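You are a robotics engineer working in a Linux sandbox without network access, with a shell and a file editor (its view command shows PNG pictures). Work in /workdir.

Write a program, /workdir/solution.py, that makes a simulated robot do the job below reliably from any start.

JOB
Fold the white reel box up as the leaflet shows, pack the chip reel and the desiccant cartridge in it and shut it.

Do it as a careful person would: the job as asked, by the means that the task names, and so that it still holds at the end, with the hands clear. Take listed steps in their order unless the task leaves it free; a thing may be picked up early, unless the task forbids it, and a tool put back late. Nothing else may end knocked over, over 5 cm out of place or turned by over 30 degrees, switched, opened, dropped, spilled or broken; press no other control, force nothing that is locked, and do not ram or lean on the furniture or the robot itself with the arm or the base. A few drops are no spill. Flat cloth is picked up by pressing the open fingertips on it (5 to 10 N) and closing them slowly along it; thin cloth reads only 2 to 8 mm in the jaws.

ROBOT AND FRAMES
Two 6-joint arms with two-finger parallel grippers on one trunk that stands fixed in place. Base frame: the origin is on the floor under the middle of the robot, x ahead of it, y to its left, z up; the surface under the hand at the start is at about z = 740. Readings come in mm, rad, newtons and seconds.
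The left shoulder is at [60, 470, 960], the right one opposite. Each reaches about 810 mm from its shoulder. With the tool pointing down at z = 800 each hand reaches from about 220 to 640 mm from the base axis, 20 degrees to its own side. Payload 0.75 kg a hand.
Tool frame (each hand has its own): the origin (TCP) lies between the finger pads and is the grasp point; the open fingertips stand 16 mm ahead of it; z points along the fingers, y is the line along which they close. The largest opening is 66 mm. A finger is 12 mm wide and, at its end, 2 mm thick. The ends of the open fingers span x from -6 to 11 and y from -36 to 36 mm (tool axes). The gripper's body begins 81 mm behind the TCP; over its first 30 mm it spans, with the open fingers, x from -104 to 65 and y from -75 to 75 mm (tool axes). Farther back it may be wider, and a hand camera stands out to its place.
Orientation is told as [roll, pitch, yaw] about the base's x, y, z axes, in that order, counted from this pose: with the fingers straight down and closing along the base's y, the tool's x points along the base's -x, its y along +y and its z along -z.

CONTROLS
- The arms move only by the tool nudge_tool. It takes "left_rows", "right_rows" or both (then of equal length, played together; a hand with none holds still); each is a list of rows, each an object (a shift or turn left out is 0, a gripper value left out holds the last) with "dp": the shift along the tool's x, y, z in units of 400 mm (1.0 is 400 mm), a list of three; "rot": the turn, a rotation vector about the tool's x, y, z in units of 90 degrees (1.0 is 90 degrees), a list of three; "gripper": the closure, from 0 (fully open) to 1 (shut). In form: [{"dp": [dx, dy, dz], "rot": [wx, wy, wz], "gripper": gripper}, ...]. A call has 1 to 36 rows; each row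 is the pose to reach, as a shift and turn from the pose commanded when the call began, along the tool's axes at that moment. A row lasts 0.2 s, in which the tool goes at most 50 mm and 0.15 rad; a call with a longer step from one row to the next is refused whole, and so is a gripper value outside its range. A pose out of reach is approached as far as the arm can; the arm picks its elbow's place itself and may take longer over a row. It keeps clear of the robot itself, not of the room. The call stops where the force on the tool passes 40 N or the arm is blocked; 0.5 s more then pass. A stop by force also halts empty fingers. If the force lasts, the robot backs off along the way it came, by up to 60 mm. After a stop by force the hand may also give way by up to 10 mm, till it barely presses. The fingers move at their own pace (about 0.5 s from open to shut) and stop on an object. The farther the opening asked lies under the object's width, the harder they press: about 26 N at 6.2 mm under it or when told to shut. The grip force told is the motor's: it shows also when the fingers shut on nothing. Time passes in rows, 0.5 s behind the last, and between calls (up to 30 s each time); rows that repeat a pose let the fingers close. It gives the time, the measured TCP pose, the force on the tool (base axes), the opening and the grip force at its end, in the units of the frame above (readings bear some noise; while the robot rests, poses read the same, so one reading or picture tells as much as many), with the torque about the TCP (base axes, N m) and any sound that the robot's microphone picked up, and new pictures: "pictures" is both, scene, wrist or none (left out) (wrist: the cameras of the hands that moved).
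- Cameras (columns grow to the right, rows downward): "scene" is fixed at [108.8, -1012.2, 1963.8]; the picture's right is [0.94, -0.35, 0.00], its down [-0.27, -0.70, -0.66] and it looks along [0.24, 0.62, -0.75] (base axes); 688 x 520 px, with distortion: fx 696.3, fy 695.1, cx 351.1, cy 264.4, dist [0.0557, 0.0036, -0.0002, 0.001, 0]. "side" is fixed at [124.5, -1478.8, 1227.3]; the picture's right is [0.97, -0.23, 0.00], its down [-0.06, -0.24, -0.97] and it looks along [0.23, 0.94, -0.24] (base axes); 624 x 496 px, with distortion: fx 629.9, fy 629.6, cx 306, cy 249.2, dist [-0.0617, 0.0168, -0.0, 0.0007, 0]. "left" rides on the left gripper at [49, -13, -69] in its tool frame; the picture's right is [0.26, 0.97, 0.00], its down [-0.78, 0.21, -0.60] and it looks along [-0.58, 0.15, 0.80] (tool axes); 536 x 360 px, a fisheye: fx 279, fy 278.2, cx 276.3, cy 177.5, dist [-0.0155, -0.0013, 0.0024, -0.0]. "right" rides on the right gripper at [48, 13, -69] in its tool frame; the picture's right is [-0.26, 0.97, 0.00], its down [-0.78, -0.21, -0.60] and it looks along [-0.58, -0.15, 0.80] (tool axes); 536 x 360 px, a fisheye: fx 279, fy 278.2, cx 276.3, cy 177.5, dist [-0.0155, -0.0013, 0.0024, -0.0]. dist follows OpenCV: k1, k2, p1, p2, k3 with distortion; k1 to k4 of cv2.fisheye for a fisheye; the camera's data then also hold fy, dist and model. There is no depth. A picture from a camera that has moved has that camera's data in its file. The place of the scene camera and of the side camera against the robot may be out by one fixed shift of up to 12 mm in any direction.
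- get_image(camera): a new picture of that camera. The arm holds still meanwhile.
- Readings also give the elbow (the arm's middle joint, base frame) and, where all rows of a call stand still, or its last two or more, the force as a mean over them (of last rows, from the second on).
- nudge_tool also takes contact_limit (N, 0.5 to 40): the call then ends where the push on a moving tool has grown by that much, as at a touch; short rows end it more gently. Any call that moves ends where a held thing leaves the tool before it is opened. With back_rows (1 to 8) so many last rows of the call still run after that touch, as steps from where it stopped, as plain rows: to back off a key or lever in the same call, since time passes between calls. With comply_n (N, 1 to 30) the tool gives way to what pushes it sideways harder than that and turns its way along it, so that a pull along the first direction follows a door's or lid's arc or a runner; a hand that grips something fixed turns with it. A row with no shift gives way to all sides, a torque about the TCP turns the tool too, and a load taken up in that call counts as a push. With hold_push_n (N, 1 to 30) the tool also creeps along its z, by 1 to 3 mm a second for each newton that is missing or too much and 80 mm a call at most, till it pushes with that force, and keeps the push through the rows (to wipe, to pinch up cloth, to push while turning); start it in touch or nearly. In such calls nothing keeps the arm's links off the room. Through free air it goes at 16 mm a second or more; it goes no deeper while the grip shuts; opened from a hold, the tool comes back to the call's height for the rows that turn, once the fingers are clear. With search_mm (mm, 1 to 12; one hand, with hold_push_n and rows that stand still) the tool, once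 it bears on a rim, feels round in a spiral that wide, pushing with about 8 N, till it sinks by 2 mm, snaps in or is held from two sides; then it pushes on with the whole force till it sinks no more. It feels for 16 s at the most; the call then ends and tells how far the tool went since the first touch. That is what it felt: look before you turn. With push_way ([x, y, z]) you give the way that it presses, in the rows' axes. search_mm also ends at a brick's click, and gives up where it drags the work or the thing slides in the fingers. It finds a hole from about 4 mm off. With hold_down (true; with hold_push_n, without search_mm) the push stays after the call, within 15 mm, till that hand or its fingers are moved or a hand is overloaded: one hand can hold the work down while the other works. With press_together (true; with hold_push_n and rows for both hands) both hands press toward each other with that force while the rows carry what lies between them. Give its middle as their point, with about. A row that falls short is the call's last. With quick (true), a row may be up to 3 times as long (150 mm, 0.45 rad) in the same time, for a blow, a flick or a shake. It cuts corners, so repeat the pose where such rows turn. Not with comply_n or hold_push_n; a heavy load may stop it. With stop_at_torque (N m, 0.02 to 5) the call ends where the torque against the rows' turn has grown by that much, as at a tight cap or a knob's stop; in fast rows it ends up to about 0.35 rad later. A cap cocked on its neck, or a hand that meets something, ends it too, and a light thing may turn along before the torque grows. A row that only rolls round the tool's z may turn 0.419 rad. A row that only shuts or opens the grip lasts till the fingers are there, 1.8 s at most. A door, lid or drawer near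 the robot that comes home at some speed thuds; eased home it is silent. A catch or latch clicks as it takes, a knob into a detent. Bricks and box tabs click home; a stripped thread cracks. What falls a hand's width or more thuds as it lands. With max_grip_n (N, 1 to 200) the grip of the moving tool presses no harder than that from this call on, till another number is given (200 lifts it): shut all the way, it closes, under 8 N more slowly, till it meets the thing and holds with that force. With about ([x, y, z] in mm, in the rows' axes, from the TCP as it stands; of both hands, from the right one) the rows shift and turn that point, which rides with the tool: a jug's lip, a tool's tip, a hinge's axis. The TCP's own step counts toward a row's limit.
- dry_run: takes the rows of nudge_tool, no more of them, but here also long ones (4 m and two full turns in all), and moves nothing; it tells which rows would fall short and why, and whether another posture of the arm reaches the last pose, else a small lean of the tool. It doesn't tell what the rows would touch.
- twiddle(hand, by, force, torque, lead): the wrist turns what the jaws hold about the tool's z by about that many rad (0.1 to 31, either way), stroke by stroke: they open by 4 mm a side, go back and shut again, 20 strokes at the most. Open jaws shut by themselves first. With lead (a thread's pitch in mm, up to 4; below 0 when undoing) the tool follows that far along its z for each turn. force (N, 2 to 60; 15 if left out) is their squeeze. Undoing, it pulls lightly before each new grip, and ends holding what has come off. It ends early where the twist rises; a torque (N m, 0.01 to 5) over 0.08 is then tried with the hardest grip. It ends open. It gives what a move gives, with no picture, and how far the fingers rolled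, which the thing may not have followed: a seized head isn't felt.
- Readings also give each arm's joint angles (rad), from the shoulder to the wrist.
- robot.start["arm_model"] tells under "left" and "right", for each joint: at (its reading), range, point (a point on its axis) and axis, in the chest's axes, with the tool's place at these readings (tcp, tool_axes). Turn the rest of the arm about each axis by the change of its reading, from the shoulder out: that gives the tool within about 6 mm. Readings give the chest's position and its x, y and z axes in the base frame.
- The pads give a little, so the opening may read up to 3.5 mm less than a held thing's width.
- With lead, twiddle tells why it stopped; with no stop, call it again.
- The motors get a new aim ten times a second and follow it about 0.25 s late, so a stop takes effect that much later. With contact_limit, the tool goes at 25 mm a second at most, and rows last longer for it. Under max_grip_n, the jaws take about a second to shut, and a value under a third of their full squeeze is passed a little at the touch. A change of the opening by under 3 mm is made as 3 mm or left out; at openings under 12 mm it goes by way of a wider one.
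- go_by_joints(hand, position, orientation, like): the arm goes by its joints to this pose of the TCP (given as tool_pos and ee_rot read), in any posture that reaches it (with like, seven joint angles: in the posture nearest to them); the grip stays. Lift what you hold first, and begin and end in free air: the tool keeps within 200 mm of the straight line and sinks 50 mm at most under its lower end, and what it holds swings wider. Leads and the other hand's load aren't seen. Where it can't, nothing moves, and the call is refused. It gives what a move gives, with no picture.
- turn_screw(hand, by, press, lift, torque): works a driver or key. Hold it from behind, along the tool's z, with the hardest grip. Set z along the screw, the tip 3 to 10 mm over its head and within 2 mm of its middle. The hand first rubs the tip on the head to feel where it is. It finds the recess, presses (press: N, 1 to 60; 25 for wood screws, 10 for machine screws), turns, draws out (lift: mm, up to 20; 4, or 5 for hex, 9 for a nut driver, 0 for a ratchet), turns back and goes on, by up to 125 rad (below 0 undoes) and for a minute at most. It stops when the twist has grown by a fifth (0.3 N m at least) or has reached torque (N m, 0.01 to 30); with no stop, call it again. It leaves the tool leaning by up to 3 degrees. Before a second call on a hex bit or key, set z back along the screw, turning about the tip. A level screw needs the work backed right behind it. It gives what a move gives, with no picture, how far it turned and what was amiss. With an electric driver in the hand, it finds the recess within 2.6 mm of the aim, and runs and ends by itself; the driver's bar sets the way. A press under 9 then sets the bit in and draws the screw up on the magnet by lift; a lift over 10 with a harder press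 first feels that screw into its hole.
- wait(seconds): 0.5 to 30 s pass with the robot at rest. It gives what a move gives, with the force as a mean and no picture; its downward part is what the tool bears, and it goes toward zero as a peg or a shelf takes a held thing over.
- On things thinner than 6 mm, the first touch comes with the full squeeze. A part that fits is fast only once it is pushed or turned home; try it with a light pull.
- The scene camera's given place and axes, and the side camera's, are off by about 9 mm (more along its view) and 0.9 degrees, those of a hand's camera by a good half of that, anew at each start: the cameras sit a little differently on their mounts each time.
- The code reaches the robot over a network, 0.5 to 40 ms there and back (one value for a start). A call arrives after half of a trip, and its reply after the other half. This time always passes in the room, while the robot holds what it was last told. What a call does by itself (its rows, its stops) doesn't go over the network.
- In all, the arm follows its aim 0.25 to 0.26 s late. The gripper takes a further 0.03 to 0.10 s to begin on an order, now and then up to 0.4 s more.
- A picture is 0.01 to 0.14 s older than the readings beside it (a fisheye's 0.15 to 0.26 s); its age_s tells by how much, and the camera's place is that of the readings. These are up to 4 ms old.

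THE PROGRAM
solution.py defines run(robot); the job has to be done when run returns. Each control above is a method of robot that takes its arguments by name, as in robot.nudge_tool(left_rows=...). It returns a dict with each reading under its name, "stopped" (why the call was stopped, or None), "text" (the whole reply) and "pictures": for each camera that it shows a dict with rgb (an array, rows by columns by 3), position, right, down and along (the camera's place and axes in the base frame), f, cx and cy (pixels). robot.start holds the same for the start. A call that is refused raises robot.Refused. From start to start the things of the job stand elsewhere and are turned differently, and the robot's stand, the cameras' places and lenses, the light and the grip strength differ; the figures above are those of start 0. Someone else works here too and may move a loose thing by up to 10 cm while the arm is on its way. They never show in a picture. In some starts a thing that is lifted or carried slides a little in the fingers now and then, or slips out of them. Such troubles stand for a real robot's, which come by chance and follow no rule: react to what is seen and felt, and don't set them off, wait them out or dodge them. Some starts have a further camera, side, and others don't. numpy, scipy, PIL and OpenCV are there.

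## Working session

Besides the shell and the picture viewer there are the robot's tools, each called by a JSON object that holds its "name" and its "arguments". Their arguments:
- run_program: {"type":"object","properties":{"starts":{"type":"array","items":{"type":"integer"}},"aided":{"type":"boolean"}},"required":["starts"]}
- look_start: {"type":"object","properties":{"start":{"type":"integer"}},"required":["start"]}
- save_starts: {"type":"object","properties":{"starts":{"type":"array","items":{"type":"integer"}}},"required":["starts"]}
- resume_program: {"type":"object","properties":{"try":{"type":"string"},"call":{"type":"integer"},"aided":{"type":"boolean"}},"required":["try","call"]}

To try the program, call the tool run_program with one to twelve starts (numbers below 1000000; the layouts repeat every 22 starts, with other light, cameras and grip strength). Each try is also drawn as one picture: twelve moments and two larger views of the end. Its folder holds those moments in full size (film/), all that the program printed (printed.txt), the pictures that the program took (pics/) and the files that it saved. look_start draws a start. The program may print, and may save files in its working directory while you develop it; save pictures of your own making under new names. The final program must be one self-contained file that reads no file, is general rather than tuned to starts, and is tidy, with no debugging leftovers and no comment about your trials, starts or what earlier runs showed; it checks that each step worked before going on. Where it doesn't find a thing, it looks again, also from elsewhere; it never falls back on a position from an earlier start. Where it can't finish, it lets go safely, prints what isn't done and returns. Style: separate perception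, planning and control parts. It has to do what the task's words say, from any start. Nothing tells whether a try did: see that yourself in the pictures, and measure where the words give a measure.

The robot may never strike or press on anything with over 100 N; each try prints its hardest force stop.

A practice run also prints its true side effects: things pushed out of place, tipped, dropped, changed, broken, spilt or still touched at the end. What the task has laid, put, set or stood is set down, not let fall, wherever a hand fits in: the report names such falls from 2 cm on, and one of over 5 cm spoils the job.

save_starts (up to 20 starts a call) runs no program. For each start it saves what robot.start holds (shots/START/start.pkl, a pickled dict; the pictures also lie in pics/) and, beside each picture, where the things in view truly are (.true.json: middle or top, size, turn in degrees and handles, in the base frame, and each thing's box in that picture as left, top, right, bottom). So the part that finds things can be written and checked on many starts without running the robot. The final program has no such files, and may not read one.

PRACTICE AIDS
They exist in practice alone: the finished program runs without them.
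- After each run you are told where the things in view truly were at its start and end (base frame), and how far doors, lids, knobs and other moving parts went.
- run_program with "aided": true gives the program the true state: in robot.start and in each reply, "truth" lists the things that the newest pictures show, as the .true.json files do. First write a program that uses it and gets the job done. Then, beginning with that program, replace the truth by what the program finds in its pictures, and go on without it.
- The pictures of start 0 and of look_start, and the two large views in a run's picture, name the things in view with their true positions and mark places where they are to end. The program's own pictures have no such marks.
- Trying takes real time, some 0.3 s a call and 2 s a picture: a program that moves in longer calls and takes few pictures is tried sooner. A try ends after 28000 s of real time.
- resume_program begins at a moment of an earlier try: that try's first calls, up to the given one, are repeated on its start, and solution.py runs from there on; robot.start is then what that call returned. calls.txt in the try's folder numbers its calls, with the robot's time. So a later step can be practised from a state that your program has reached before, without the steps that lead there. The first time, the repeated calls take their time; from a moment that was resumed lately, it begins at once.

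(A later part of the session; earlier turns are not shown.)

{"name": "run_program", "arguments": {"starts": [35,58,63,34,44,45,46,47,49,51], "aided": true}}

```text
start 35: the program ran to its end; ended at 2128 s after 824 calls; force stops 1, the hardest at 40 N; side effects: none; picture: runs/129_start35/film.png
truly, at the start (base frame, mm): white reel box middle [427.0, 291.0, 741.0], turned 146.0 degrees; chip reel middle [529.0, -282.0, 835.0], turned -10.0 degrees; white reel box inside top [426.0, 289.0, 743.0], turned 146.0 degrees; desiccant cartridge middle [466.0, 600.0, 748.0], turned -151.0 degrees; white reel box lid middle [278.0, 66.0, 741.0], turned to 0.0 degrees (shut 90.0, open 0.0); white reel box lid flap middle [208.0, -40.0, 741.0], turned to 0.0 degrees (shut 90.0, open 0.0); white reel box left lid wing middle [378.0, -4.0, 741.0], turned to 0.0 degrees (shut 90.0, open 0.0); white reel box right lid wing middle [174.0, 131.0, 741.0], turned to 0.0 degrees (shut 90.0, open 0.0); white reel box back wall middle [351.0, 176.0, 741.0], turned to -0.0 degrees (shut 90.0, open 0.0); white reel box right side middle [317.0, 364.0, 741.0], turned to 0.0 degrees (shut 90.0, open 0.0); white reel box left back ear middle [461.0, 104.0, 741.0], turned to 0.0 degrees (shut 90.0, open 0.0); white reel box right back ear middle [241.0, 250.0, 741.0], turned to 0.0 degrees (shut 90.0, open 0.0); white reel box right front ear middle [393.0, 478.0, 741.0], turned to 0.0 degrees (shut 90.0, open 0.0); white reel box front wall middle [503.0, 405.0, 741.0], turned to -0.0 degrees (shut 90.0, open 0.0); white reel box wall top middle [519.0, 429.0, 741.0], turned to -0.0 degrees (shut 90.0, open 0.0); white reel box inner wall middle [534.0,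 453.0, 741.0], turned to 0.0 degrees (shut 90.0, open 0.0)
truly, at the end (base frame, mm): white reel box middle [340.0, -92.0, 741.0], turned 171.0 degrees; chip reel middle [340.0, -99.0, 752.0], turned 129.0 degrees; white reel box inside top [340.0, -94.0, 743.0], turned 171.0 degrees; desiccant cartridge middle [338.0, -94.0, 770.0], turned -39.0 degrees; white reel box left back ear middle [400.0, -212.0, 767.0], turned to 89.5 degrees (shut 90.0, open 0.0); white reel box back wall middle [322.0, -204.0, 767.0], turned to 87.7 degrees (shut 90.0, open 0.0); reel holder middle [527.0, -282.0, 761.0], turned -100.0 degrees; white reel box right back ear middle [246.0, -187.0, 767.0], turned to 89.5 degrees (shut 90.0, open 0.0); white reel box lid middle [339.0, -99.0, 789.0], turned to 94.1 degrees (shut 90.0, open 0.0); white reel box left lid wing middle [439.0, -112.0, 769.0], turned to 93.3 degrees (shut 90.0, open 0.0); white reel box left side middle [445.0, -109.0, 767.0], turned to 90.5 degrees (shut 90.0, open 0.0); white reel box right lid wing middle [240.0, -81.0, 769.0], turned to 93.5 degrees (shut 90.0, open 0.0)
truly, parts that move: white reel box lid turns from 90 (shut) to 0 (open) degrees: 0 at the start, -4.7 to 94.1 on the way, 94.1 at the end; white reel box lid flap turns from 90 (shut) to 0 (open) degrees: 0 at the start, 0 to 122.2 on the way, 85.7 at the end; white reel box left lid wing turns from 90 (shut) to 0 (open) degrees: 0 at the start, 0 to 156.6 on the way, 93.3 at the end; white reel box right lid wing turns from 90 (shut) to 0 (open) degrees: 0 at the start, 0 to 156.7 on the way, 93.5 at the end; white reel box back wall turns from 90 (shut) to 0 (open) degrees: -0 at the start, -3.4 to 90.5 on the way, 87.7 at the end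; white reel box right side turns from 90 (shut) to 0 (open) degrees: 0 at the start, 0 to 161 on the way, 89.6 at the end; white reel box left back ear turns from 90 (shut) to 0 (open) degrees: 0 at the start, -50.3 to 149.5 on the way, 89.5 at the end; white reel box right back ear turns from 90 (shut) to 0 (open) degrees: 0 at the start, -78.8 to 143.2 on the way, 89.5 at the end
rolling the front wall in: stopped in row 11 (right hand): the force on the tool passed its limit at 40 N (the readings are from after the stop); the commanded pose is now the measured one
step 8

start 58: the program ran to its end; ended at 1946 s after 817 calls; force stops 0; side effects: none; picture: runs/129_start58/film.png
truly, at the start (base frame, mm): white reel box middle [421.0, -126.0, 741.0], turned 24.0 degrees; chip reel middle [582.0, -443.0, 835.0], turned 31.0 degrees; white reel box inside top [420.0, -125.0, 743.0], turned 24.0 degrees; desiccant cartridge middle [267.0, 421.0, 748.0], turned 91.0 degrees; white reel box lid middle [312.0, 120.0, 741.0], turned to 0.0 degrees (shut 90.0, open 0.0); white reel box left lid wing middle [199.0, 74.0, 741.0], turned to 0.0 degrees (shut 90.0, open 0.0); white reel box back wall middle [366.0, -1.0, 741.0], turned to -0.0 degrees (shut 90.0, open 0.0); white reel box left back ear middle [245.0, -54.0, 741.0], turned to 0.0 degrees (shut 90.0, open 0.0); white reel box lid flap middle [261.0, 237.0, 741.0], turned to 0.0 degrees (shut 90.0, open 0.0); white reel box right lid wing middle [423.0, 173.0, 741.0], turned to 0.0 degrees (shut 90.0, open 0.0); white reel box right back ear middle [487.0, 52.0, 741.0], turned to 0.0 degrees (shut 90.0, open 0.0); white reel box left side middle [300.0, -180.0, 741.0], turned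 to 0.0 degrees (shut 90.0, open 0.0); white reel box right side middle [542.0, -73.0, 741.0], turned to 0.0 degrees (shut 90.0, open 0.0)
truly, at the end (base frame, mm): white reel box middle [411.0, -7.0, 741.0], turned 1.0 degrees; chip reel middle [411.0, -4.0, 752.0], turned -45.0 degrees; white reel box inside top [411.0, -6.0, 743.0], turned 1.0 degrees; desiccant cartridge middle [412.0, -5.0, 770.0], turned -89.0 degrees; reel holder middle [581.0, -444.0, 761.0], turned -59.0 degrees; white reel box wall top middle [414.0, -116.0, 793.0], turned to 88.1 degrees (shut 90.0, open 0.0); white reel box front wall middle [414.0, -119.0, 767.0], turned to 89.4 degrees (shut 90.0, open 0.0); white reel box inner wall middle [414.0, -112.0, 768.0], turned to 91.1 degrees (shut 90.0, open 0.0); white reel box left front ear middle [337.0, -117.0, 767.0], turned to 89.6 degrees (shut 90.0, open 0.0); white reel box lid flap middle [413.0, -107.0, 765.0], turned to 85.7 degrees (shut 90.0, open 0.0); white reel box back wall middle [409.0, 105.0, 767.0], turned to 87.7 degrees (shut 90.0, open 0.0); white reel box right front ear middle [491.0, -114.0, 767.0], turned to 89.6 degrees (shut 90.0, open 0.0); white reel box left back ear middle [332.0, 100.0, 767.0], turned to 89.5 degrees (shut 90.0, open 0.0); white reel box right back ear middle [487.0, 103.0, 767.0], turned to 89.5 degrees (shut 90.0, open 0.0)
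truly, parts that move: white reel box lid turns from 90 (shut) to 0 (open) degrees: 0 at the start, -2.4 to 94.1 on the way, 94.1 at the end; white reel box left lid wing turns from 90 (shut) to 0 (open) degrees: 0 at the start, 0 to 156.6 on the way, 93.3 at the end; white reel box back wall turns from 90 (shut) to 0 (open) degrees: -0 at the start, -3.9 to 90.5 on the way, 87.7 at the end; white reel box left back ear turns from 90 (shut) to 0 (open) degrees: 0 at the start, -52.2 to 145.2 on the way, 89.5 at the end; white reel box lid flap turns from 90 (shut) to 0 (open) degrees: 0 at the start, 0 to 123.5 on the way, 85.7 at the end; white reel box right lid wing turns from 90 (shut) to 0 (open) degrees: 0 at the start, 0 to 155.9 on the way, 92.6 at the end; white reel box right back ear turns from 90 (shut) to 0 (open) degrees: 0 at the start, -67.7 to 146.1 on the way, 89.5 at the end; white reel box left side turns from 90 (shut) to 0 (open) degrees: 0 at the start, 0 to 152.8 on the way, 90.6 at the end
folding side-: the wall is not between the fingers
step 8

start 63: the program ran to its end; ended at 1729 s after 706 calls; force stops 0; side effects: none; picture: runs/129_start63/film.png
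truly, at the start (base frame, mm): white reel box middle [406.0, -68.0, 741.0], turned 6.0 degrees; chip reel middle [650.0, -297.0, 835.0], turned -12.0 degrees; white reel box inside top [406.0, -67.0, 743.0], turned 6.0 degrees; desiccant cartridge middle [415.0, 452.0, 748.0], turned -67.0 degrees; white reel box back wall middle [392.0, 68.0, 741.0], turned to -0.0 degrees (shut 90.0, open 0.0); white reel box left back ear middle [260.0, 54.0, 741.0], turned to 0.0 degrees (shut 90.0, open 0.0); white reel box lid middle [377.0, 199.0, 741.0], turned to 0.0 degrees (shut 90.0, open 0.0); white reel box left lid wing middle [255.0, 190.0, 741.0], turned to 0.0 degrees (shut 90.0, open 0.0); white reel box right back ear middle [523.0, 82.0, 741.0], turned to 0.0 degrees (shut 90.0, open 0.0); white reel box right lid wing middle [499.0, 216.0, 741.0], turned to 0.0 degrees (shut 90.0, open 0.0); white reel box left side middle [275.0, -82.0, 741.0], turned to 0.0 degrees (shut 90.0, open 0.0); white reel box lid flap middle [364.0, 326.0, 741.0], turned to 0.0 degrees (shut 90.0, open 0.0); white reel box right side middle [538.0, -54.0, 741.0], turned to 0.0 degrees (shut 90.0, open 0.0); white reel box front wall middle [421.0, -205.0, 741.0], turned to -0.0 degrees (shut 90.0, open 0.0); white reel box left front ear middle [290.0, -219.0, 741.0], turned to 0.0 degrees (shut 90.0, open 0.0); white reel box wall top middle [424.0, -233.0, 741.0], turned to -0.0 degrees (shut 90.0, open 0.0)
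truly, at the end (base frame, mm): white reel box middle [414.0, -12.0, 741.0], turned 1.0 degrees; chip reel middle [420.0, -12.0, 752.0], turned -12.0 degrees; white reel box inside top [414.0, -10.0, 743.0], turned 1.0 degrees; desiccant cartridge middle [415.0, -10.0, 770.0], turned -90.0 degrees; white reel box wall top middle [416.0, -120.0, 793.0], turned to 85.9 degrees (shut 90.0, open 0.0); white reel box front wall middle [417.0, -123.0, 767.0], turned to 89.5 degrees (shut 90.0, open 0.0); white reel box left front ear middle [339.0, -122.0, 767.0], turned to 89.6 degrees (shut 90.0, open 0.0); white reel box inner wall middle [416.0, -116.0, 768.0], turned to 93.2 degrees (shut 90.0, open 0.0); white reel box lid flap middle [416.0, -112.0, 765.0], turned to 85.7 degrees (shut 90.0, open 0.0); white reel box back wall middle [412.0, 101.0, 767.0], turned to 87.6 degrees (shut 90.0, open 0.0); white reel box right front ear middle [493.0, -118.0, 767.0], turned to 89.6 degrees (shut 90.0, open 0.0); white reel box left back ear middle [334.0, 95.0, 767.0], turned to 89.5 degrees (shut 90.0, open 0.0); reel holder middle [648.0, -297.0, 761.0], turned -102.0 degrees; white reel box right back ear middle [490.0, 98.0, 767.0], turned to 89.5 degrees (shut 90.0, open 0.0)
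truly, parts that move: white reel box back wall turns from 90 (shut) to 0 (open) degrees: -0 at the start, -3.9 to 90.5 on the way, 87.6 at the end; white reel box left back ear turns from 90 (shut) to 0 (open) degrees: 0 at the start, -50.3 to 141.7 on the way, 89.5 at the end; white reel box lid turns from 90 (shut) to 0 (open) degrees: 0 at the start, -5.5 to 94.1 on the way, 94.1 at the end; white reel box left lid wing turns from 90 (shut) to 0 (open) degrees: 0 at the start, 0 to 153.4 on the way, 91.2 at the end; white reel box right back ear turns from 90 (shut) to 0 (open) degrees: 0 at the start, -66.5 to 147.6 on the way, 89.5 at the end; white reel box right lid wing turns from 90 (shut) to 0 (open) degrees: 0 at the start, 0 to 157.1 on the way, 93.5 at the end; white reel box left side turns from 90 (shut) to 0 (open) degrees: 0 at the start, 0 to 152.2 on the way, 89.6 at the end; white reel box lid flap turns from 90 (shut) to 0 (open) degrees: 0 at the start, 0 to 125.8 on the way, 85.7 at the end
step 8

start 34: the program ran to its end; ended at 1781 s after 723 calls; force stops 0; side effects: none; picture: runs/129_start34/film.png
truly, at the start (base frame, mm): white reel box middle [364.0, 3.0, 741.0], turned 21.0 degrees; chip reel middle [539.0, -321.0, 835.0], turned 21.0 degrees; white reel box inside top [364.0, 5.0, 743.0], turned 21.0 degrees; desiccant cartridge middle [492.0, 321.0, 748.0], turned -155.0 degrees; white reel box right back ear middle [439.0, 178.0, 741.0], turned to 0.0 degrees (shut 90.0, open 0.0); white reel box right lid wing middle [382.0, 301.0, 741.0], turned to 0.0 degrees (shut 90.0, open 0.0); white reel box back wall middle [316.0, 131.0, 741.0], turned to -0.0 degrees (shut 90.0, open 0.0); white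 reel box lid middle [269.0, 255.0, 741.0], turned to 0.0 degrees (shut 90.0, open 0.0); white reel box right side middle [488.0, 50.0, 741.0], turned to 0.0 degrees (shut 90.0, open 0.0); white reel box lid flap middle [224.0, 374.0, 741.0], turned to 0.0 degrees (shut 90.0, open 0.0); white reel box left back ear middle [193.0, 84.0, 741.0], turned to 0.0 degrees (shut 90.0, open 0.0); white reel box left lid wing middle [153.0, 215.0, 741.0], turned to 0.0 degrees (shut 90.0, open 0.0); white reel box left side middle [241.0, -44.0, 741.0], turned to 0.0 degrees (shut 90.0, open 0.0); box leaflet middle [742.0, 50.0, 873.0], turned -78.0 degrees; white reel box right front ear middle [537.0, -79.0, 741.0], turned to -0.0 degrees (shut 90.0, open 0.0); white reel box front wall middle [413.0, -125.0, 741.0], turned to -0.0 degrees (shut 90.0, open 0.0)
truly, at the end (base frame, mm): white reel box middle [409.0, -35.0, 741.0], turned 1.0 degrees; chip reel middle [413.0, -34.0, 752.0], turned -42.0 degrees; white reel box inside top [409.0, -34.0, 743.0], turned 1.0 degrees; desiccant cartridge middle [407.0, -33.0, 770.0], turned 122.0 degrees; reel holder middle [538.0, -321.0, 761.0], turned -69.0 degrees; white reel box wall top middle [412.0, -144.0, 793.0], turned to 86.2 degrees (shut 90.0, open 0.0); white reel box front wall middle [412.0, -147.0, 767.0], turned to 89.5 degrees (shut 90.0, open 0.0); white reel box left front ear middle [335.0, -146.0, 766.0], turned to 89.6 degrees (shut 90.0, open 0.0); white reel box inner wall middle [412.0, -140.0, 768.0], turned to 93.0 degrees (shut 90.0, open 0.0); white reel box lid flap middle [412.0, -136.0, 765.0], turned to 85.7 degrees (shut 90.0, open 0.0); white reel box right front ear middle [488.0, -142.0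, 766.0], turned to 89.6 degrees (shut 90.0, open 0.0); white reel box back wall middle [407.0, 77.0, 767.0], turned to 87.7 degrees (shut 90.0, open 0.0); white reel box left back ear middle [329.0, 71.0, 766.0], turned to 89.5 degrees (shut 90.0, open 0.0); white reel box right back ear middle [484.0, 75.0, 766.0], turned to 89.5 degrees (shut 90.0, open 0.0); white reel box lid middle [409.0, -28.0, 789.0], turned to 94.1 degrees (shut 90.0, open 0.0)
truly, parts that move: white reel box right back ear turns from 90 (shut) to 0 (open) degrees: 0 at the start, -64.4 to 149.8 on the way, 89.5 at the end; white reel box right lid wing turns from 90 (shut) to 0 (open) degrees: 0 at the start, 0 to 152.4 on the way, 90.7 at the end; white reel box back wall turns from 90 (shut) to 0 (open) degrees: -0 at the start, -3.7 to 90.5 on the way, 87.7 at the end; white reel box lid turns from 90 (shut) to 0 (open) degrees: 0 at the start, -1.8 to 94.2 on the way, 94.1 at the end; white reel box right side turns from 90 (shut) to 0 (open) degrees: 0 at the start, 0 to 157.9 on the way, 91.3 at the end; white reel box lid flap turns from 90 (shut) to 0 (open) degrees: 0 at the start, 0 to 124.9 on the way, 85.7 at the end; white reel box left back ear turns from 90 (shut) to 0 (open) degrees: 0 at the start, -30.4 to 150.3 on the way, 89.5 at the end; white reel box left lid wing turns from 90 (shut) to 0 (open) degrees: 0 at the start, 0 to 160.1 on the way, 95.4 at the end
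step 8

start 44: the program ran to its end; ended at 1627 s after 646 calls; force stops 0; side effects: none; picture: runs/129_start44/film.png
truly, at the start (base frame, mm): white reel box middle [437.0, -51.0, 741.0], turned 13.0 degrees; chip reel middle [527.0, -387.0, 835.0], turned 13.0 degrees; white reel box inside top [436.0, -50.0, 743.0], turned 13.0 degrees; desiccant cartridge middle [558.0, 379.0, 748.0], turned 62.0 degrees; white reel box back wall middle [406.0, 82.0, 741.0], turned to -0.0 degrees (shut 90.0, open 0.0); white reel box left back ear middle [277.0, 52.0, 741.0], turned to 0.0 degrees (shut 90.0, open 0.0); white reel box lid middle [376.0, 211.0, 741.0], turned to 0.0 degrees (shut 90.0, open 0.0); white reel box left lid wing middle [256.0, 187.0, 741.0], turned to 0.0 degrees (shut 90.0, open 0.0); white reel box left side middle [308.0, -81.0, 741.0], turned to 0.0 degrees (shut 90.0, open 0.0); white reel box left front ear middle [339.0, -215.0, 741.0], turned to 0.0 degrees (shut 90.0, open 0.0); white reel box right back ear middle [535.0, 112.0, 741.0], turned to 0.0 degrees (shut 90.0, open 0.0); white reel box front wall middle [468.0, -185.0, 741.0], turned to -0.0 degrees (shut 90.0, open 0.0); white reel box right lid wing middle [494.0, 242.0, 741.0], turned to 0.0 degrees (shut 90.0, open 0.0); white reel box wall top middle [474.0, -213.0, 741.0], turned to -0.0 degrees (shut 90.0, open 0.0); white reel box inner wall middle [481.0, -241.0, 741.0], turned to 0.0 degrees (shut 90.0, open 0.0); white reel box lid flap middle [347.0, 335.0, 741.0], turned to 0.0 degrees (shut 90.0, open 0.0)
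truly, at the end (base frame, mm): white reel box middle [412.0, -12.0, 741.0], turned 2.0 degrees; chip reel middle [415.0, -5.0, 752.0], turned -41.0 degrees; white reel box inside top [412.0, -10.0, 743.0], turned 2.0 degrees; desiccant cartridge middle [411.0, -11.0, 770.0], turned 92.0 degrees; reel holder middle [526.0, -388.0, 761.0], turned -77.0 degrees; white reel box wall top middle [417.0, -121.0, 793.0], turned to 86.4 degrees (shut 90.0, open 0.0); white reel box front wall middle [417.0, -124.0, 767.0], turned to 89.5 degrees (shut 90.0, open 0.0); white reel box left front ear middle [340.0, -124.0, 767.0], turned to 89.6 degrees (shut 90.0, open 0.0); white reel box inner wall middle [417.0, -117.0, 768.0], turned to 92.8 degrees (shut 90.0, open 0.0); white reel box lid flap middle [416.0, -112.0, 765.0], turned to 85.7 degrees (shut 90.0, open 0.0); white reel box back wall middle [408.0, 100.0, 767.0], turned to 87.7 degrees (shut 90.0, open 0.0); white reel box left back ear middle [330.0, 93.0, 767.0], turned to 89.5 degrees (shut 90.0, open 0.0); white reel box right back ear middle [485.0, 99.0, 767.0], turned to 89.5 degrees (shut 90.0, open 0.0)
truly, parts that move: white reel box back wall turns from 90 (shut) to 0 (open) degrees: -0 at the start, -3.2 to 90.5 on the way, 87.7 at the end; white reel box left back ear turns from 90 (shut) to 0 (open) degrees: 0 at the start, -63.9 to 147.6 on the way, 89.5 at the end; white reel box lid turns from 90 (shut) to 0 (open) degrees: 0 at the start, -5.9 to 94.1 on the way, 94.1 at the end; white reel box left lid wing turns from 90 (shut) to 0 (open) degrees: 0 at the start, -0.1 to 158.3 on the way, 94.3 at the end; white reel box left side turns from 90 (shut) to 0 (open) degrees: 0 at the start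, 0 to 156.3 on the way, 90.8 at the end; white reel box left front ear turns from 90 (shut) to 0 (open) degrees: 0 at the start, -63.9 to 149.2 on the way, 89.6 at the end; white reel box right back ear turns from 90 (shut) to 0 (open) degrees: 0 at the start, -60.6 to 148.2 on the way, 89.5 at the end; white reel box front wall turns from 90 (shut) to 0 (open) degrees: -0 at the start, -0 to 90.6 on the way, 89.5 at the end
step 8

start 45: the program ran to its end; ended at 1725 s after 711 calls; force stops 1, the hardest at 40 N; side effects: none; picture: runs/129_start45/film.png
truly, at the start (base frame, mm): white reel box middle [397.0, -148.0, 741.0], turned 12.0 degrees; chip reel middle [391.0, -429.0, 835.0], turned 30.0 degrees; white reel box inside top [396.0, -146.0, 743.0], turned 12.0 degrees; desiccant cartridge middle [569.0, 283.0, 748.0], turned -124.0 degrees; white reel box back wall middle [368.0, -14.0, 741.0], turned to -0.0 degrees (shut 90.0, open 0.0); white reel box lid middle [341.0, 115.0, 741.0], turned to 0.0 degrees (shut 90.0, open 0.0); white reel box left back ear middle [239.0, -42.0, 741.0], turned to 0.0 degrees (shut 90.0, open 0.0); white reel box left lid wing middle [220.0, 93.0, 741.0], turned to 0.0 degrees (shut 90.0, open 0.0); white reel box right back ear middle [497.0, 13.0, 741.0], turned to 0.0 degrees (shut 90.0, open 0.0); white reel box right lid wing middle [460.0, 144.0, 741.0], turned to 0.0 degrees (shut 90.0, open 0.0); white reel box left front ear middle [296.0, -310.0, 741.0], turned to 0.0 degrees (shut 90.0, open 0.0); reel holder middle [390.0, -430.0, 761.0], turned -60.0 degrees; white reel box wall top middle [431.0, -311.0, 741.0], turned to -0.0 degrees (shut 90.0, open 0.0); white reel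 box inner wall middle [437.0, -338.0, 741.0], turned to 0.0 degrees (shut 90.0, open 0.0); white reel box front wall middle [425.0, -282.0, 741.0], turned to -0.0 degrees (shut 90.0, open 0.0); white reel box lid flap middle [314.0, 240.0, 741.0], turned to 0.0 degrees (shut 90.0, open 0.0)
truly, at the end (base frame, mm): white reel box middle [409.0, -7.0, 741.0], turned 2.0 degrees; chip reel middle [403.0, 9.0, 752.0], turned -42.0 degrees; white reel box inside top [409.0, -5.0, 743.0], turned 2.0 degrees; desiccant cartridge middle [410.0, -3.0, 770.0], turned 93.0 degrees; reel holder middle [390.0, -430.0, 761.0], turned -60.0 degrees; white reel box wall top middle [413.0, -115.0, 793.0], turned to 87.2 degrees (shut 90.0, open 0.0); white reel box front wall middle [414.0, -119.0, 767.0], turned to 89.5 degrees (shut 90.0, open 0.0); white reel box inner wall middle [413.0, -111.0, 768.0], turned to 92.0 degrees (shut 90.0, open 0.0); white reel box left front ear middle [337.0, -118.0, 767.0], turned to 89.6 degrees (shut 90.0, open 0.0); white reel box lid flap middle [413.0, -107.0, 765.0], turned to 85.7 degrees (shut 90.0, open 0.0); white reel box back wall middle [404.0, 106.0, 767.0], turned to 87.6 degrees (shut 90.0, open 0.0); white reel box right front ear middle [490.0, -112.0, 767.0], turned to 89.6 degrees (shut 90.0, open 0.0); white reel box left back ear middle [327.0, 98.0, 767.0], turned to 89.5 degrees (shut 90.0, open 0.0); white reel box right back ear middle [482.0, 105.0, 767.0], turned to 89.5 degrees (shut 90.0, open 0.0)
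truly, parts that move: white reel box back wall turns from 90 (shut) to 0 (open) degrees: -0 at the start, -3.5 to 90.5 on the way, 87.6 at the end; white reel box lid turns from 90 (shut) to 0 (open) degrees: 0 at the start, -5.8 to 94.2 on the way, 94.1 at the end; white reel box left back ear turns from 90 (shut) to 0 (open) degrees: 0 at the start, -53.8 to 147.3 on the way, 89.5 at the end; white reel box left lid wing turns from 90 (shut) to 0 (open) degrees: 0 at the start, 0 to 153.3 on the way, 91.1 at the end; white reel box right back ear turns from 90 (shut) to 0 (open) degrees: 0 at the start, -70.5 to 147 on the way, 89.5 at the end; white reel box right lid wing turns from 90 (shut) to 0 (open) degrees: 0 at the start, 0 to 154.3 on the way, 91.8 at the end; white reel box left front ear turns from 90 (shut) to 0 (open) degrees: 0 at the start, -53.8 to 150.9 on the way, 89.6 at the end; white reel box wall top turns from 90 (shut) to 0 (open) degrees: -0 at the start, -0 to 97.9 on the way, 87.2 at the end
step 8

start 46: the program ran to its end; ended at 2407 s after 925 calls; force stops 0; side effects: none; picture: runs/129_start46/film.png
truly, at the start (base frame, mm): white reel box middle [436.0, 159.0, 741.0], turned 26.0 degrees; chip reel middle [405.0, -291.0, 835.0], turned 1.0 degrees; white reel box inside top [435.0, 161.0, 743.0], turned 26.0 degrees; desiccant cartridge middle [554.0, 492.0, 748.0], turned -111.0 degrees; white reel box back wall middle [375.0, 283.0, 741.0], turned to -0.0 degrees (shut 90.0, open 0.0); white reel box lid middle [317.0, 401.0, 741.0], turned to 0.0 degrees (shut 90.0, open 0.0); white reel box right back ear middle [494.0, 340.0, 741.0], turned to 0.0 degrees (shut 90.0, open 0.0); white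 reel box left back ear middle [257.0, 224.0, 741.0], turned to 0.0 degrees (shut 90.0, open 0.0); white reel box right lid wing middle [426.0, 458.0, 741.0], turned to 0.0 degrees (shut 90.0, open 0.0); white reel box left lid wing middle [206.0, 350.0, 741.0], turned to 0.0 degrees (shut 90.0, open 0.0); white reel box right side middle [554.0, 218.0, 741.0], turned to 0.0 degrees (shut 90.0, open 0.0); white reel box left side middle [317.0, 101.0, 741.0], turned to 0.0 degrees (shut 90.0, open 0.0); white reel box lid flap middle [261.0, 516.0, 741.0], turned to 0.0 degrees (shut 90.0, open 0.0); reel holder middle [403.0, -291.0, 761.0], turned -89.0 degrees; white reel box front wall middle [496.0, 36.0, 741.0], turned to -0.0 degrees (shut 90.0, open 0.0); white reel box right front ear middle [615.0, 94.0, 741.0], turned to -0.0 degrees (shut 90.0, open 0.0)
truly, at the end (base frame, mm): white reel box middle [396.0, -15.0, 741.0], turned 2.0 degrees; chip reel middle [399.0, -17.0, 752.0], turned -43.0 degrees; white reel box inside top [396.0, -13.0, 743.0], turned 2.0 degrees; desiccant cartridge middle [396.0, -15.0, 770.0], turned -87.0 degrees; reel holder middle [403.0, -291.0, 761.0], turned -89.0 degrees; white reel box wall top middle [400.0, -123.0, 793.0], turned to 87.8 degrees (shut 90.0, open 0.0); white reel box front wall middle [400.0, -127.0, 767.0], turned to 89.4 degrees (shut 90.0, open 0.0); white reel box inner wall middle [400.0, -120.0, 768.0], turned to 91.4 degrees (shut 90.0, open 0.0); white reel box left front ear middle [323.0, -126.0, 766.0], turned to 89.6 degrees (shut 90.0, open 0.0); white reel box lid flap middle [400.0, -115.0, 765.0], turned to 85.7 degrees (shut 90.0, open 0.0); white reel box right front ear middle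 [477.0, -121.0, 767.0], turned to 89.6 degrees (shut 90.0, open 0.0); white reel box back wall middle [392.0, 98.0, 767.0], turned to 87.7 degrees (shut 90.0, open 0.0); white reel box right back ear middle [470.0, 96.0, 767.0], turned to 89.5 degrees (shut 90.0, open 0.0); white reel box left back ear middle [315.0, 91.0, 766.0], turned to 89.5 degrees (shut 90.0, open 0.0)
truly, parts that move: white reel box back wall turns from 90 (shut) to 0 (open) degrees: -0 at the start, -4 to 90.5 on the way, 87.7 at the end; white reel box lid turns from 90 (shut) to 0 (open) degrees: 0 at the start, -4.1 to 94.1 on the way, 94.1 at the end; white reel box right back ear turns from 90 (shut) to 0 (open) degrees: 0 at the start, -69.4 to 143.6 on the way, 89.5 at the end; white reel box left back ear turns from 90 (shut) to 0 (open) degrees: 0 at the start, -69.2 to 150.3 on the way, 89.5 at the end; white reel box right lid wing turns from 90 (shut) to 0 (open) degrees: 0 at the start, 0 to 154.1 on the way, 91.7 at the end; white reel box left lid wing turns from 90 (shut) to 0 (open) degrees: 0 at the start, 0 to 163.8 on the way, 97.7 at the end; white reel box right side turns from 90 (shut) to 0 (open) degrees: 0 at the start, 0 to 158 on the way, 89.9 at the end; white reel box left side turns from 90 (shut) to 0 (open) degrees: 0 at the start, 0 to 157.9 on the way, 91 at the end
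step 8

start 47: the program ran to its end; ended at 1895 s after 739 calls; force stops 0; side effects: none; picture: runs/129_start47/film.png
truly, at the start (base frame, mm): white reel box middle [465.0, -149.0, 741.0], turned 11.0 degrees; chip reel middle [525.0, -423.0, 835.0], turned -7.0 degrees; white reel box inside top [465.0, -147.0, 743.0], turned 11.0 degrees; desiccant cartridge middle [531.0, 311.0, 748.0], turned 30.0 degrees; white reel box left back ear middle [309.0, -40.0, 741.0], turned to 0.0 degrees (shut 90.0, open 0.0); white reel box left lid wing middle [293.0, 96.0, 741.0], turned to 0.0 degrees (shut 90.0, open 0.0); white reel box back wall middle [439.0, -14.0, 741.0], turned to -0.0 degrees (shut 90.0, open 0.0); white reel box lid middle [414.0, 116.0, 741.0], turned to 0.0 degrees (shut 90.0, open 0.0); white reel box left side middle [335.0, -174.0, 741.0], turned to 0.0 degrees (shut 90.0, open 0.0); white reel box right lid wing middle [533.0, 142.0, 741.0], turned to 0.0 degrees (shut 90.0, open 0.0); white reel box lid flap middle [389.0, 241.0, 741.0], turned to 0.0 degrees (shut 90.0, open 0.0); white reel box right back ear middle [569.0, 11.0, 741.0], turned to 0.0 degrees (shut 90.0, open 0.0); white reel box right side middle [595.0, -123.0, 741.0], turned to 0.0 degrees (shut 90.0, open 0.0); white reel box left front ear middle [362.0, -309.0, 741.0], turned to 0.0 degrees (shut 90.0, open 0.0); white reel box front wall middle [491.0, -284.0, 741.0], turned to -0.0 degrees (shut 90.0, open 0.0)
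truly, at the end (base frame, mm): white reel box middle [405.0, -14.0, 741.0], turned 2.0 degrees; chip reel middle [407.0, -13.0, 752.0], turned -43.0 degrees; white reel box inside top [405.0, -12.0, 743.0], turned 2.0 degrees; desiccant cartridge middle [405.0, -13.0, 770.0], turned 92.0 degrees; reel holder middle [524.0, -423.0, 761.0], turned -97.0 degrees; white reel box wall top middle [408.0, -122.0, 793.0], turned to 86.6 degrees (shut 90.0, open 0.0); white reel box front wall middle [408.0, -125.0, 767.0], turned to 89.5 degrees (shut 90.0, open 0.0); white reel box left front ear middle [331.0, -124.0, 767.0], turned to 89.6 degrees (shut 90.0, open 0.0); white reel box inner wall middle [408.0, -118.0, 768.0], turned to 92.6 degrees (shut 90.0, open 0.0); white reel box lid flap middle [408.0, -114.0, 765.0], turned to 85.7 degrees (shut 90.0, open 0.0); white reel box back wall middle [402.0, 99.0, 767.0], turned to 87.7 degrees (shut 90.0, open 0.0); white reel box right front ear middle [486.0, -120.0, 767.0], turned to 89.6 degrees (shut 90.0, open 0.0); white reel box left back ear middle [324.0, 93.0, 767.0], turned to 89.5 degrees (shut 90.0, open 0.0); white reel box right back ear middle [480.0, 97.0, 767.0], turned to 89.5 degrees (shut 90.0, open 0.0)
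truly, parts that move: white reel box left back ear turns from 90 (shut) to 0 (open) degrees: 0 at the start, -71.3 to 145.9 on the way, 89.5 at the end; white reel box left lid wing turns from 90 (shut) to 0 (open) degrees: 0 at the start, 0 to 162.2 on the way, 96.8 at the end; white reel box back wall turns from 90 (shut) to 0 (open) degrees: -0 at the start, -3.6 to 90.5 on the way, 87.7 at the end; white reel box lid turns from 90 (shut) to 0 (open) degrees: 0 at the start, -4.8 to 94.1 on the way, 94.1 at the end; white reel box left side turns from 90 (shut) to 0 (open) degrees: 0 at the start, 0 to 158.6 on the way, 90.6 at the end; white reel box right lid wing turns from 90 (shut) to 0 (open) degrees: 0 at the start, 0 to 158.9 on the way, 94.7 at the end; white reel box lid flap turns from 90 (shut) to 0 (open) degrees: 0 at the start, 0 to 127.9 on the way, 85.7 at the end; white reel box right back ear turns from 90 (shut) to 0 (open) degrees: 0 at the start, -69.4 to 140.4 on the way, 89.5 at the end
step 8

start 49: the program ran to its end; ended at 1767 s after 717 calls; force stops 0; side effects: none; picture: runs/129_start49/film.png
truly, at the start (base frame, mm): white reel box middle [474.0, -44.0, 741.0], turned 18.0 degrees; chip reel middle [617.0, -295.0, 835.0], turned 28.0 degrees; white reel box inside top [473.0, -43.0, 743.0], turned 18.0 degrees; desiccant cartridge middle [329.0, 446.0, 748.0], turned -167.0 degrees; white reel box left back ear middle [305.0, 45.0, 741.0], turned to 0.0 degrees (shut 90.0, open 0.0); white reel box left lid wing middle [272.0, 177.0, 741.0], turned to 0.0 degrees (shut 90.0, open 0.0); white reel box back wall middle [431.0, 86.0, 741.0], turned to -0.0 degrees (shut 90.0, open 0.0); white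 reel box lid middle [390.0, 212.0, 741.0], turned to 0.0 degrees (shut 90.0, open 0.0); white reel box left side middle [348.0, -85.0, 741.0], turned to 0.0 degrees (shut 90.0, open 0.0); white reel box lid flap middle [350.0, 333.0, 741.0], turned to 0.0 degrees (shut 90.0, open 0.0); white reel box right lid wing middle [505.0, 253.0, 741.0], turned to 0.0 degrees (shut 90.0, open 0.0); white reel box right back ear middle [556.0, 127.0, 741.0], turned to 0.0 degrees (shut 90.0, open 0.0); white reel box right side middle [599.0, -3.0, 741.0], turned to 0.0 degrees (shut 90.0, open 0.0); white reel box left front ear middle [391.0, -216.0, 741.0], turned to 0.0 degrees (shut 90.0, open 0.0); white reel box front wall middle [516.0, -175.0, 741.0], turned to -0.0 degrees (shut 90.0, open 0.0)
truly, at the end (base frame, mm): white reel box middle [411.0, -11.0, 741.0], turned 1.0 degrees; chip reel middle [412.0, -8.0, 752.0], turned -58.0 degrees; white reel box inside top [411.0, -9.0, 743.0], turned 1.0 degrees; desiccant cartridge middle [409.0, -5.0, 770.0], turned -89.0 degrees; white reel box wall top middle [413.0, -119.0, 793.0], turned to 86.2 degrees (shut 90.0, open 0.0); white reel box front wall middle [413.0, -122.0, 767.0], turned to 89.5 degrees (shut 90.0, open 0.0); white reel box inner wall middle [413.0, -115.0, 768.0], turned to 92.9 degrees (shut 90.0, open 0.0); white reel box left front ear middle [336.0, -121.0, 767.0], turned to 89.6 degrees (shut 90.0, open 0.0); reel holder middle [615.0, -295.0, 761.0], turned -62.0 degrees; white reel box lid flap middle [413.0, -111.0, 765.0], turned to 85.7 degrees (shut 90.0, open 0.0); white reel box back wall middle [408.0, 102.0, 767.0], turned to 87.7 degrees (shut 90.0, open 0.0); white reel box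 right front ear middle [490.0, -117.0, 767.0], turned to 89.6 degrees (shut 90.0, open 0.0); white reel box left back ear middle [330.0, 96.0, 767.0], turned to 89.5 degrees (shut 90.0, open 0.0); white reel box right back ear middle [486.0, 99.0, 767.0], turned to 89.5 degrees (shut 90.0, open 0.0)
truly, parts that move: white reel box left back ear turns from 90 (shut) to 0 (open) degrees: 0 at the start, -58.2 to 142.5 on the way, 89.5 at the end; white reel box left lid wing turns from 90 (shut) to 0 (open) degrees: 0 at the start, 0 to 160.3 on the way, 95.6 at the end; white reel box back wall turns from 90 (shut) to 0 (open) degrees: -0 at the start, -3.6 to 90.5 on the way, 87.7 at the end; white reel box lid turns from 90 (shut) to 0 (open) degrees: 0 at the start, -5.6 to 94.1 on the way, 94.1 at the end; white reel box left side turns from 90 (shut) to 0 (open) degrees: 0 at the start, 0 to 154.5 on the way, 89.6 at the end; white reel box lid flap turns from 90 (shut) to 0 (open) degrees: 0 at the start, -0.1 to 124.4 on the way, 85.7 at the end; white reel box right lid wing turns from 90 (shut) to 0 (open) degrees: 0 at the start, 0 to 156.9 on the way, 93.5 at the end; white reel box right back ear turns from 90 (shut) to 0 (open) degrees: 0 at the start, -71.4 to 145.2 on the way, 89.5 at the end
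step 8

start 51: the program ran to its end; ended at 1698 s after 691 calls; force stops 0; side effects: none; picture: runs/129_start51/film.png
truly, at the start (base frame, mm): white reel box middle [426.0, -142.0, 741.0], turned -9.0 degrees; chip reel middle [424.0, -453.0, 835.0], turned -19.0 degrees; white reel box inside top [426.0, -140.0, 743.0], turned -9.0 degrees; desiccant cartridge middle [624.0, 326.0, 748.0], turned -29.0 degrees; white reel box left back ear middle [316.0, 14.0, 741.0], turned to 0.0 degrees (shut 90.0, open 0.0); white reel box back wall middle [447.0, -6.0, 741.0], turned to -0.0 degrees (shut 90.0, open 0.0); white reel box left lid wing middle [347.0, 147.0, 741.0], turned to 0.0 degrees (shut 90.0, open 0.0); white reel box inner wall middle [396.0, -334.0, 741.0], turned to 0.0 degrees (shut 90.0, open 0.0); white reel box wall top middle [401.0, -306.0, 741.0], turned to -0.0 degrees (shut 90.0, open 0.0); white reel box front wall middle [405.0, -277.0, 741.0], turned to -0.0 degrees (shut 90.0, open 0.0); white reel box lid middle [467.0, 124.0, 741.0], turned to 0.0 degrees (shut 90.0, open 0.0); white reel box left side middle [295.0, -122.0, 741.0], turned to 0.0 degrees (shut 90.0, open 0.0); white reel box left front ear middle [275.0, -257.0, 741.0], turned to 0.0 degrees (shut 90.0, open 0.0); reel holder middle [422.0, -453.0, 761.0], turned -109.0 degrees; white reel box right front ear middle [535.0, -298.0, 741.0], turned to 0.0 degrees (shut 90.0, open 0.0); white reel box right back ear middle [577.0, -27.0, 741.0], turned to 0.0 degrees (shut 90.0, open 0.0)
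truly, at the end (base frame, mm): white reel box middle [408.0, -14.0, 741.0], turned 1.0 degrees; chip reel middle [413.0, -14.0, 752.0], turned -45.0 degrees; white reel box inside top [408.0, -13.0, 743.0], turned 1.0 degrees; desiccant cartridge middle [406.0, -12.0, 770.0], turned 90.0 degrees; reel holder middle [422.0, -453.0, 761.0], turned -109.0 degrees; white reel box wall top middle [410.0, -123.0, 793.0], turned to 86.0 degrees (shut 90.0, open 0.0); white reel box front wall middle [410.0, -126.0, 767.0], turned to 89.5 degrees (shut 90.0, open 0.0); white reel box left front ear middle [333.0, -124.0, 767.0], turned to 89.6 degrees (shut 90.0, open 0.0); white reel box inner wall middle [410.0, -119.0, 768.0], turned to 93.2 degrees (shut 90.0, open 0.0); white reel box lid flap middle [410.0, -114.0, 765.0], turned to 85.7 degrees (shut 90.0, open 0.0); white reel box back wall middle [405.0, 98.0, 767.0], turned to 87.7 degrees (shut 90.0, open 0.0); white reel box right front ear middle [487.0, -121.0, 766.0], turned to 89.6 degrees (shut 90.0, open 0.0); white reel box left back ear middle [327.0, 92.0, 767.0], turned to 89.5 degrees (shut 90.0, open 0.0); white reel box right back ear middle [483.0, 96.0, 766.0], turned to 89.5 degrees (shut 90.0, open 0.0)
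truly, parts that move: white reel box left back ear turns from 90 (shut) to 0 (open) degrees: 0 at the start, -62.3 to 142.2 on the way, 89.5 at the end; white reel box back wall turns from 90 (shut) to 0 (open) degrees: -0 at the start, -3.6 to 90.5 on the way, 87.7 at the end; white reel box left lid wing turns from 90 (shut) to 0 (open) degrees: 0 at the start, 0 to 165.8 on the way, 98.8 at the end; white reel box inner wall turns from 90 (shut) to 0 (open) degrees: 0 at the start, 0 to 109.5 on the way, 93.2 at the end; white reel box wall top turns from 90 (shut) to 0 (open) degrees: -0 at the start, -0 to 97.8 on the way, 86 at the end; white reel box front wall turns from 90 (shut) to 0 (open) degrees: -0 at the start, -0 to 90.7 on the way, 89.5 at the end; white reel box lid turns from 90 (shut) to 0 (open) degrees: 0 at the start, -2.6 to 94.1 on the way, 94.1 at the end; white reel box left side turns from 90 (shut) to 0 (open) degrees: 0 at the start, 0 to 155.8 on the way, 89.6 at the end
step 8
```

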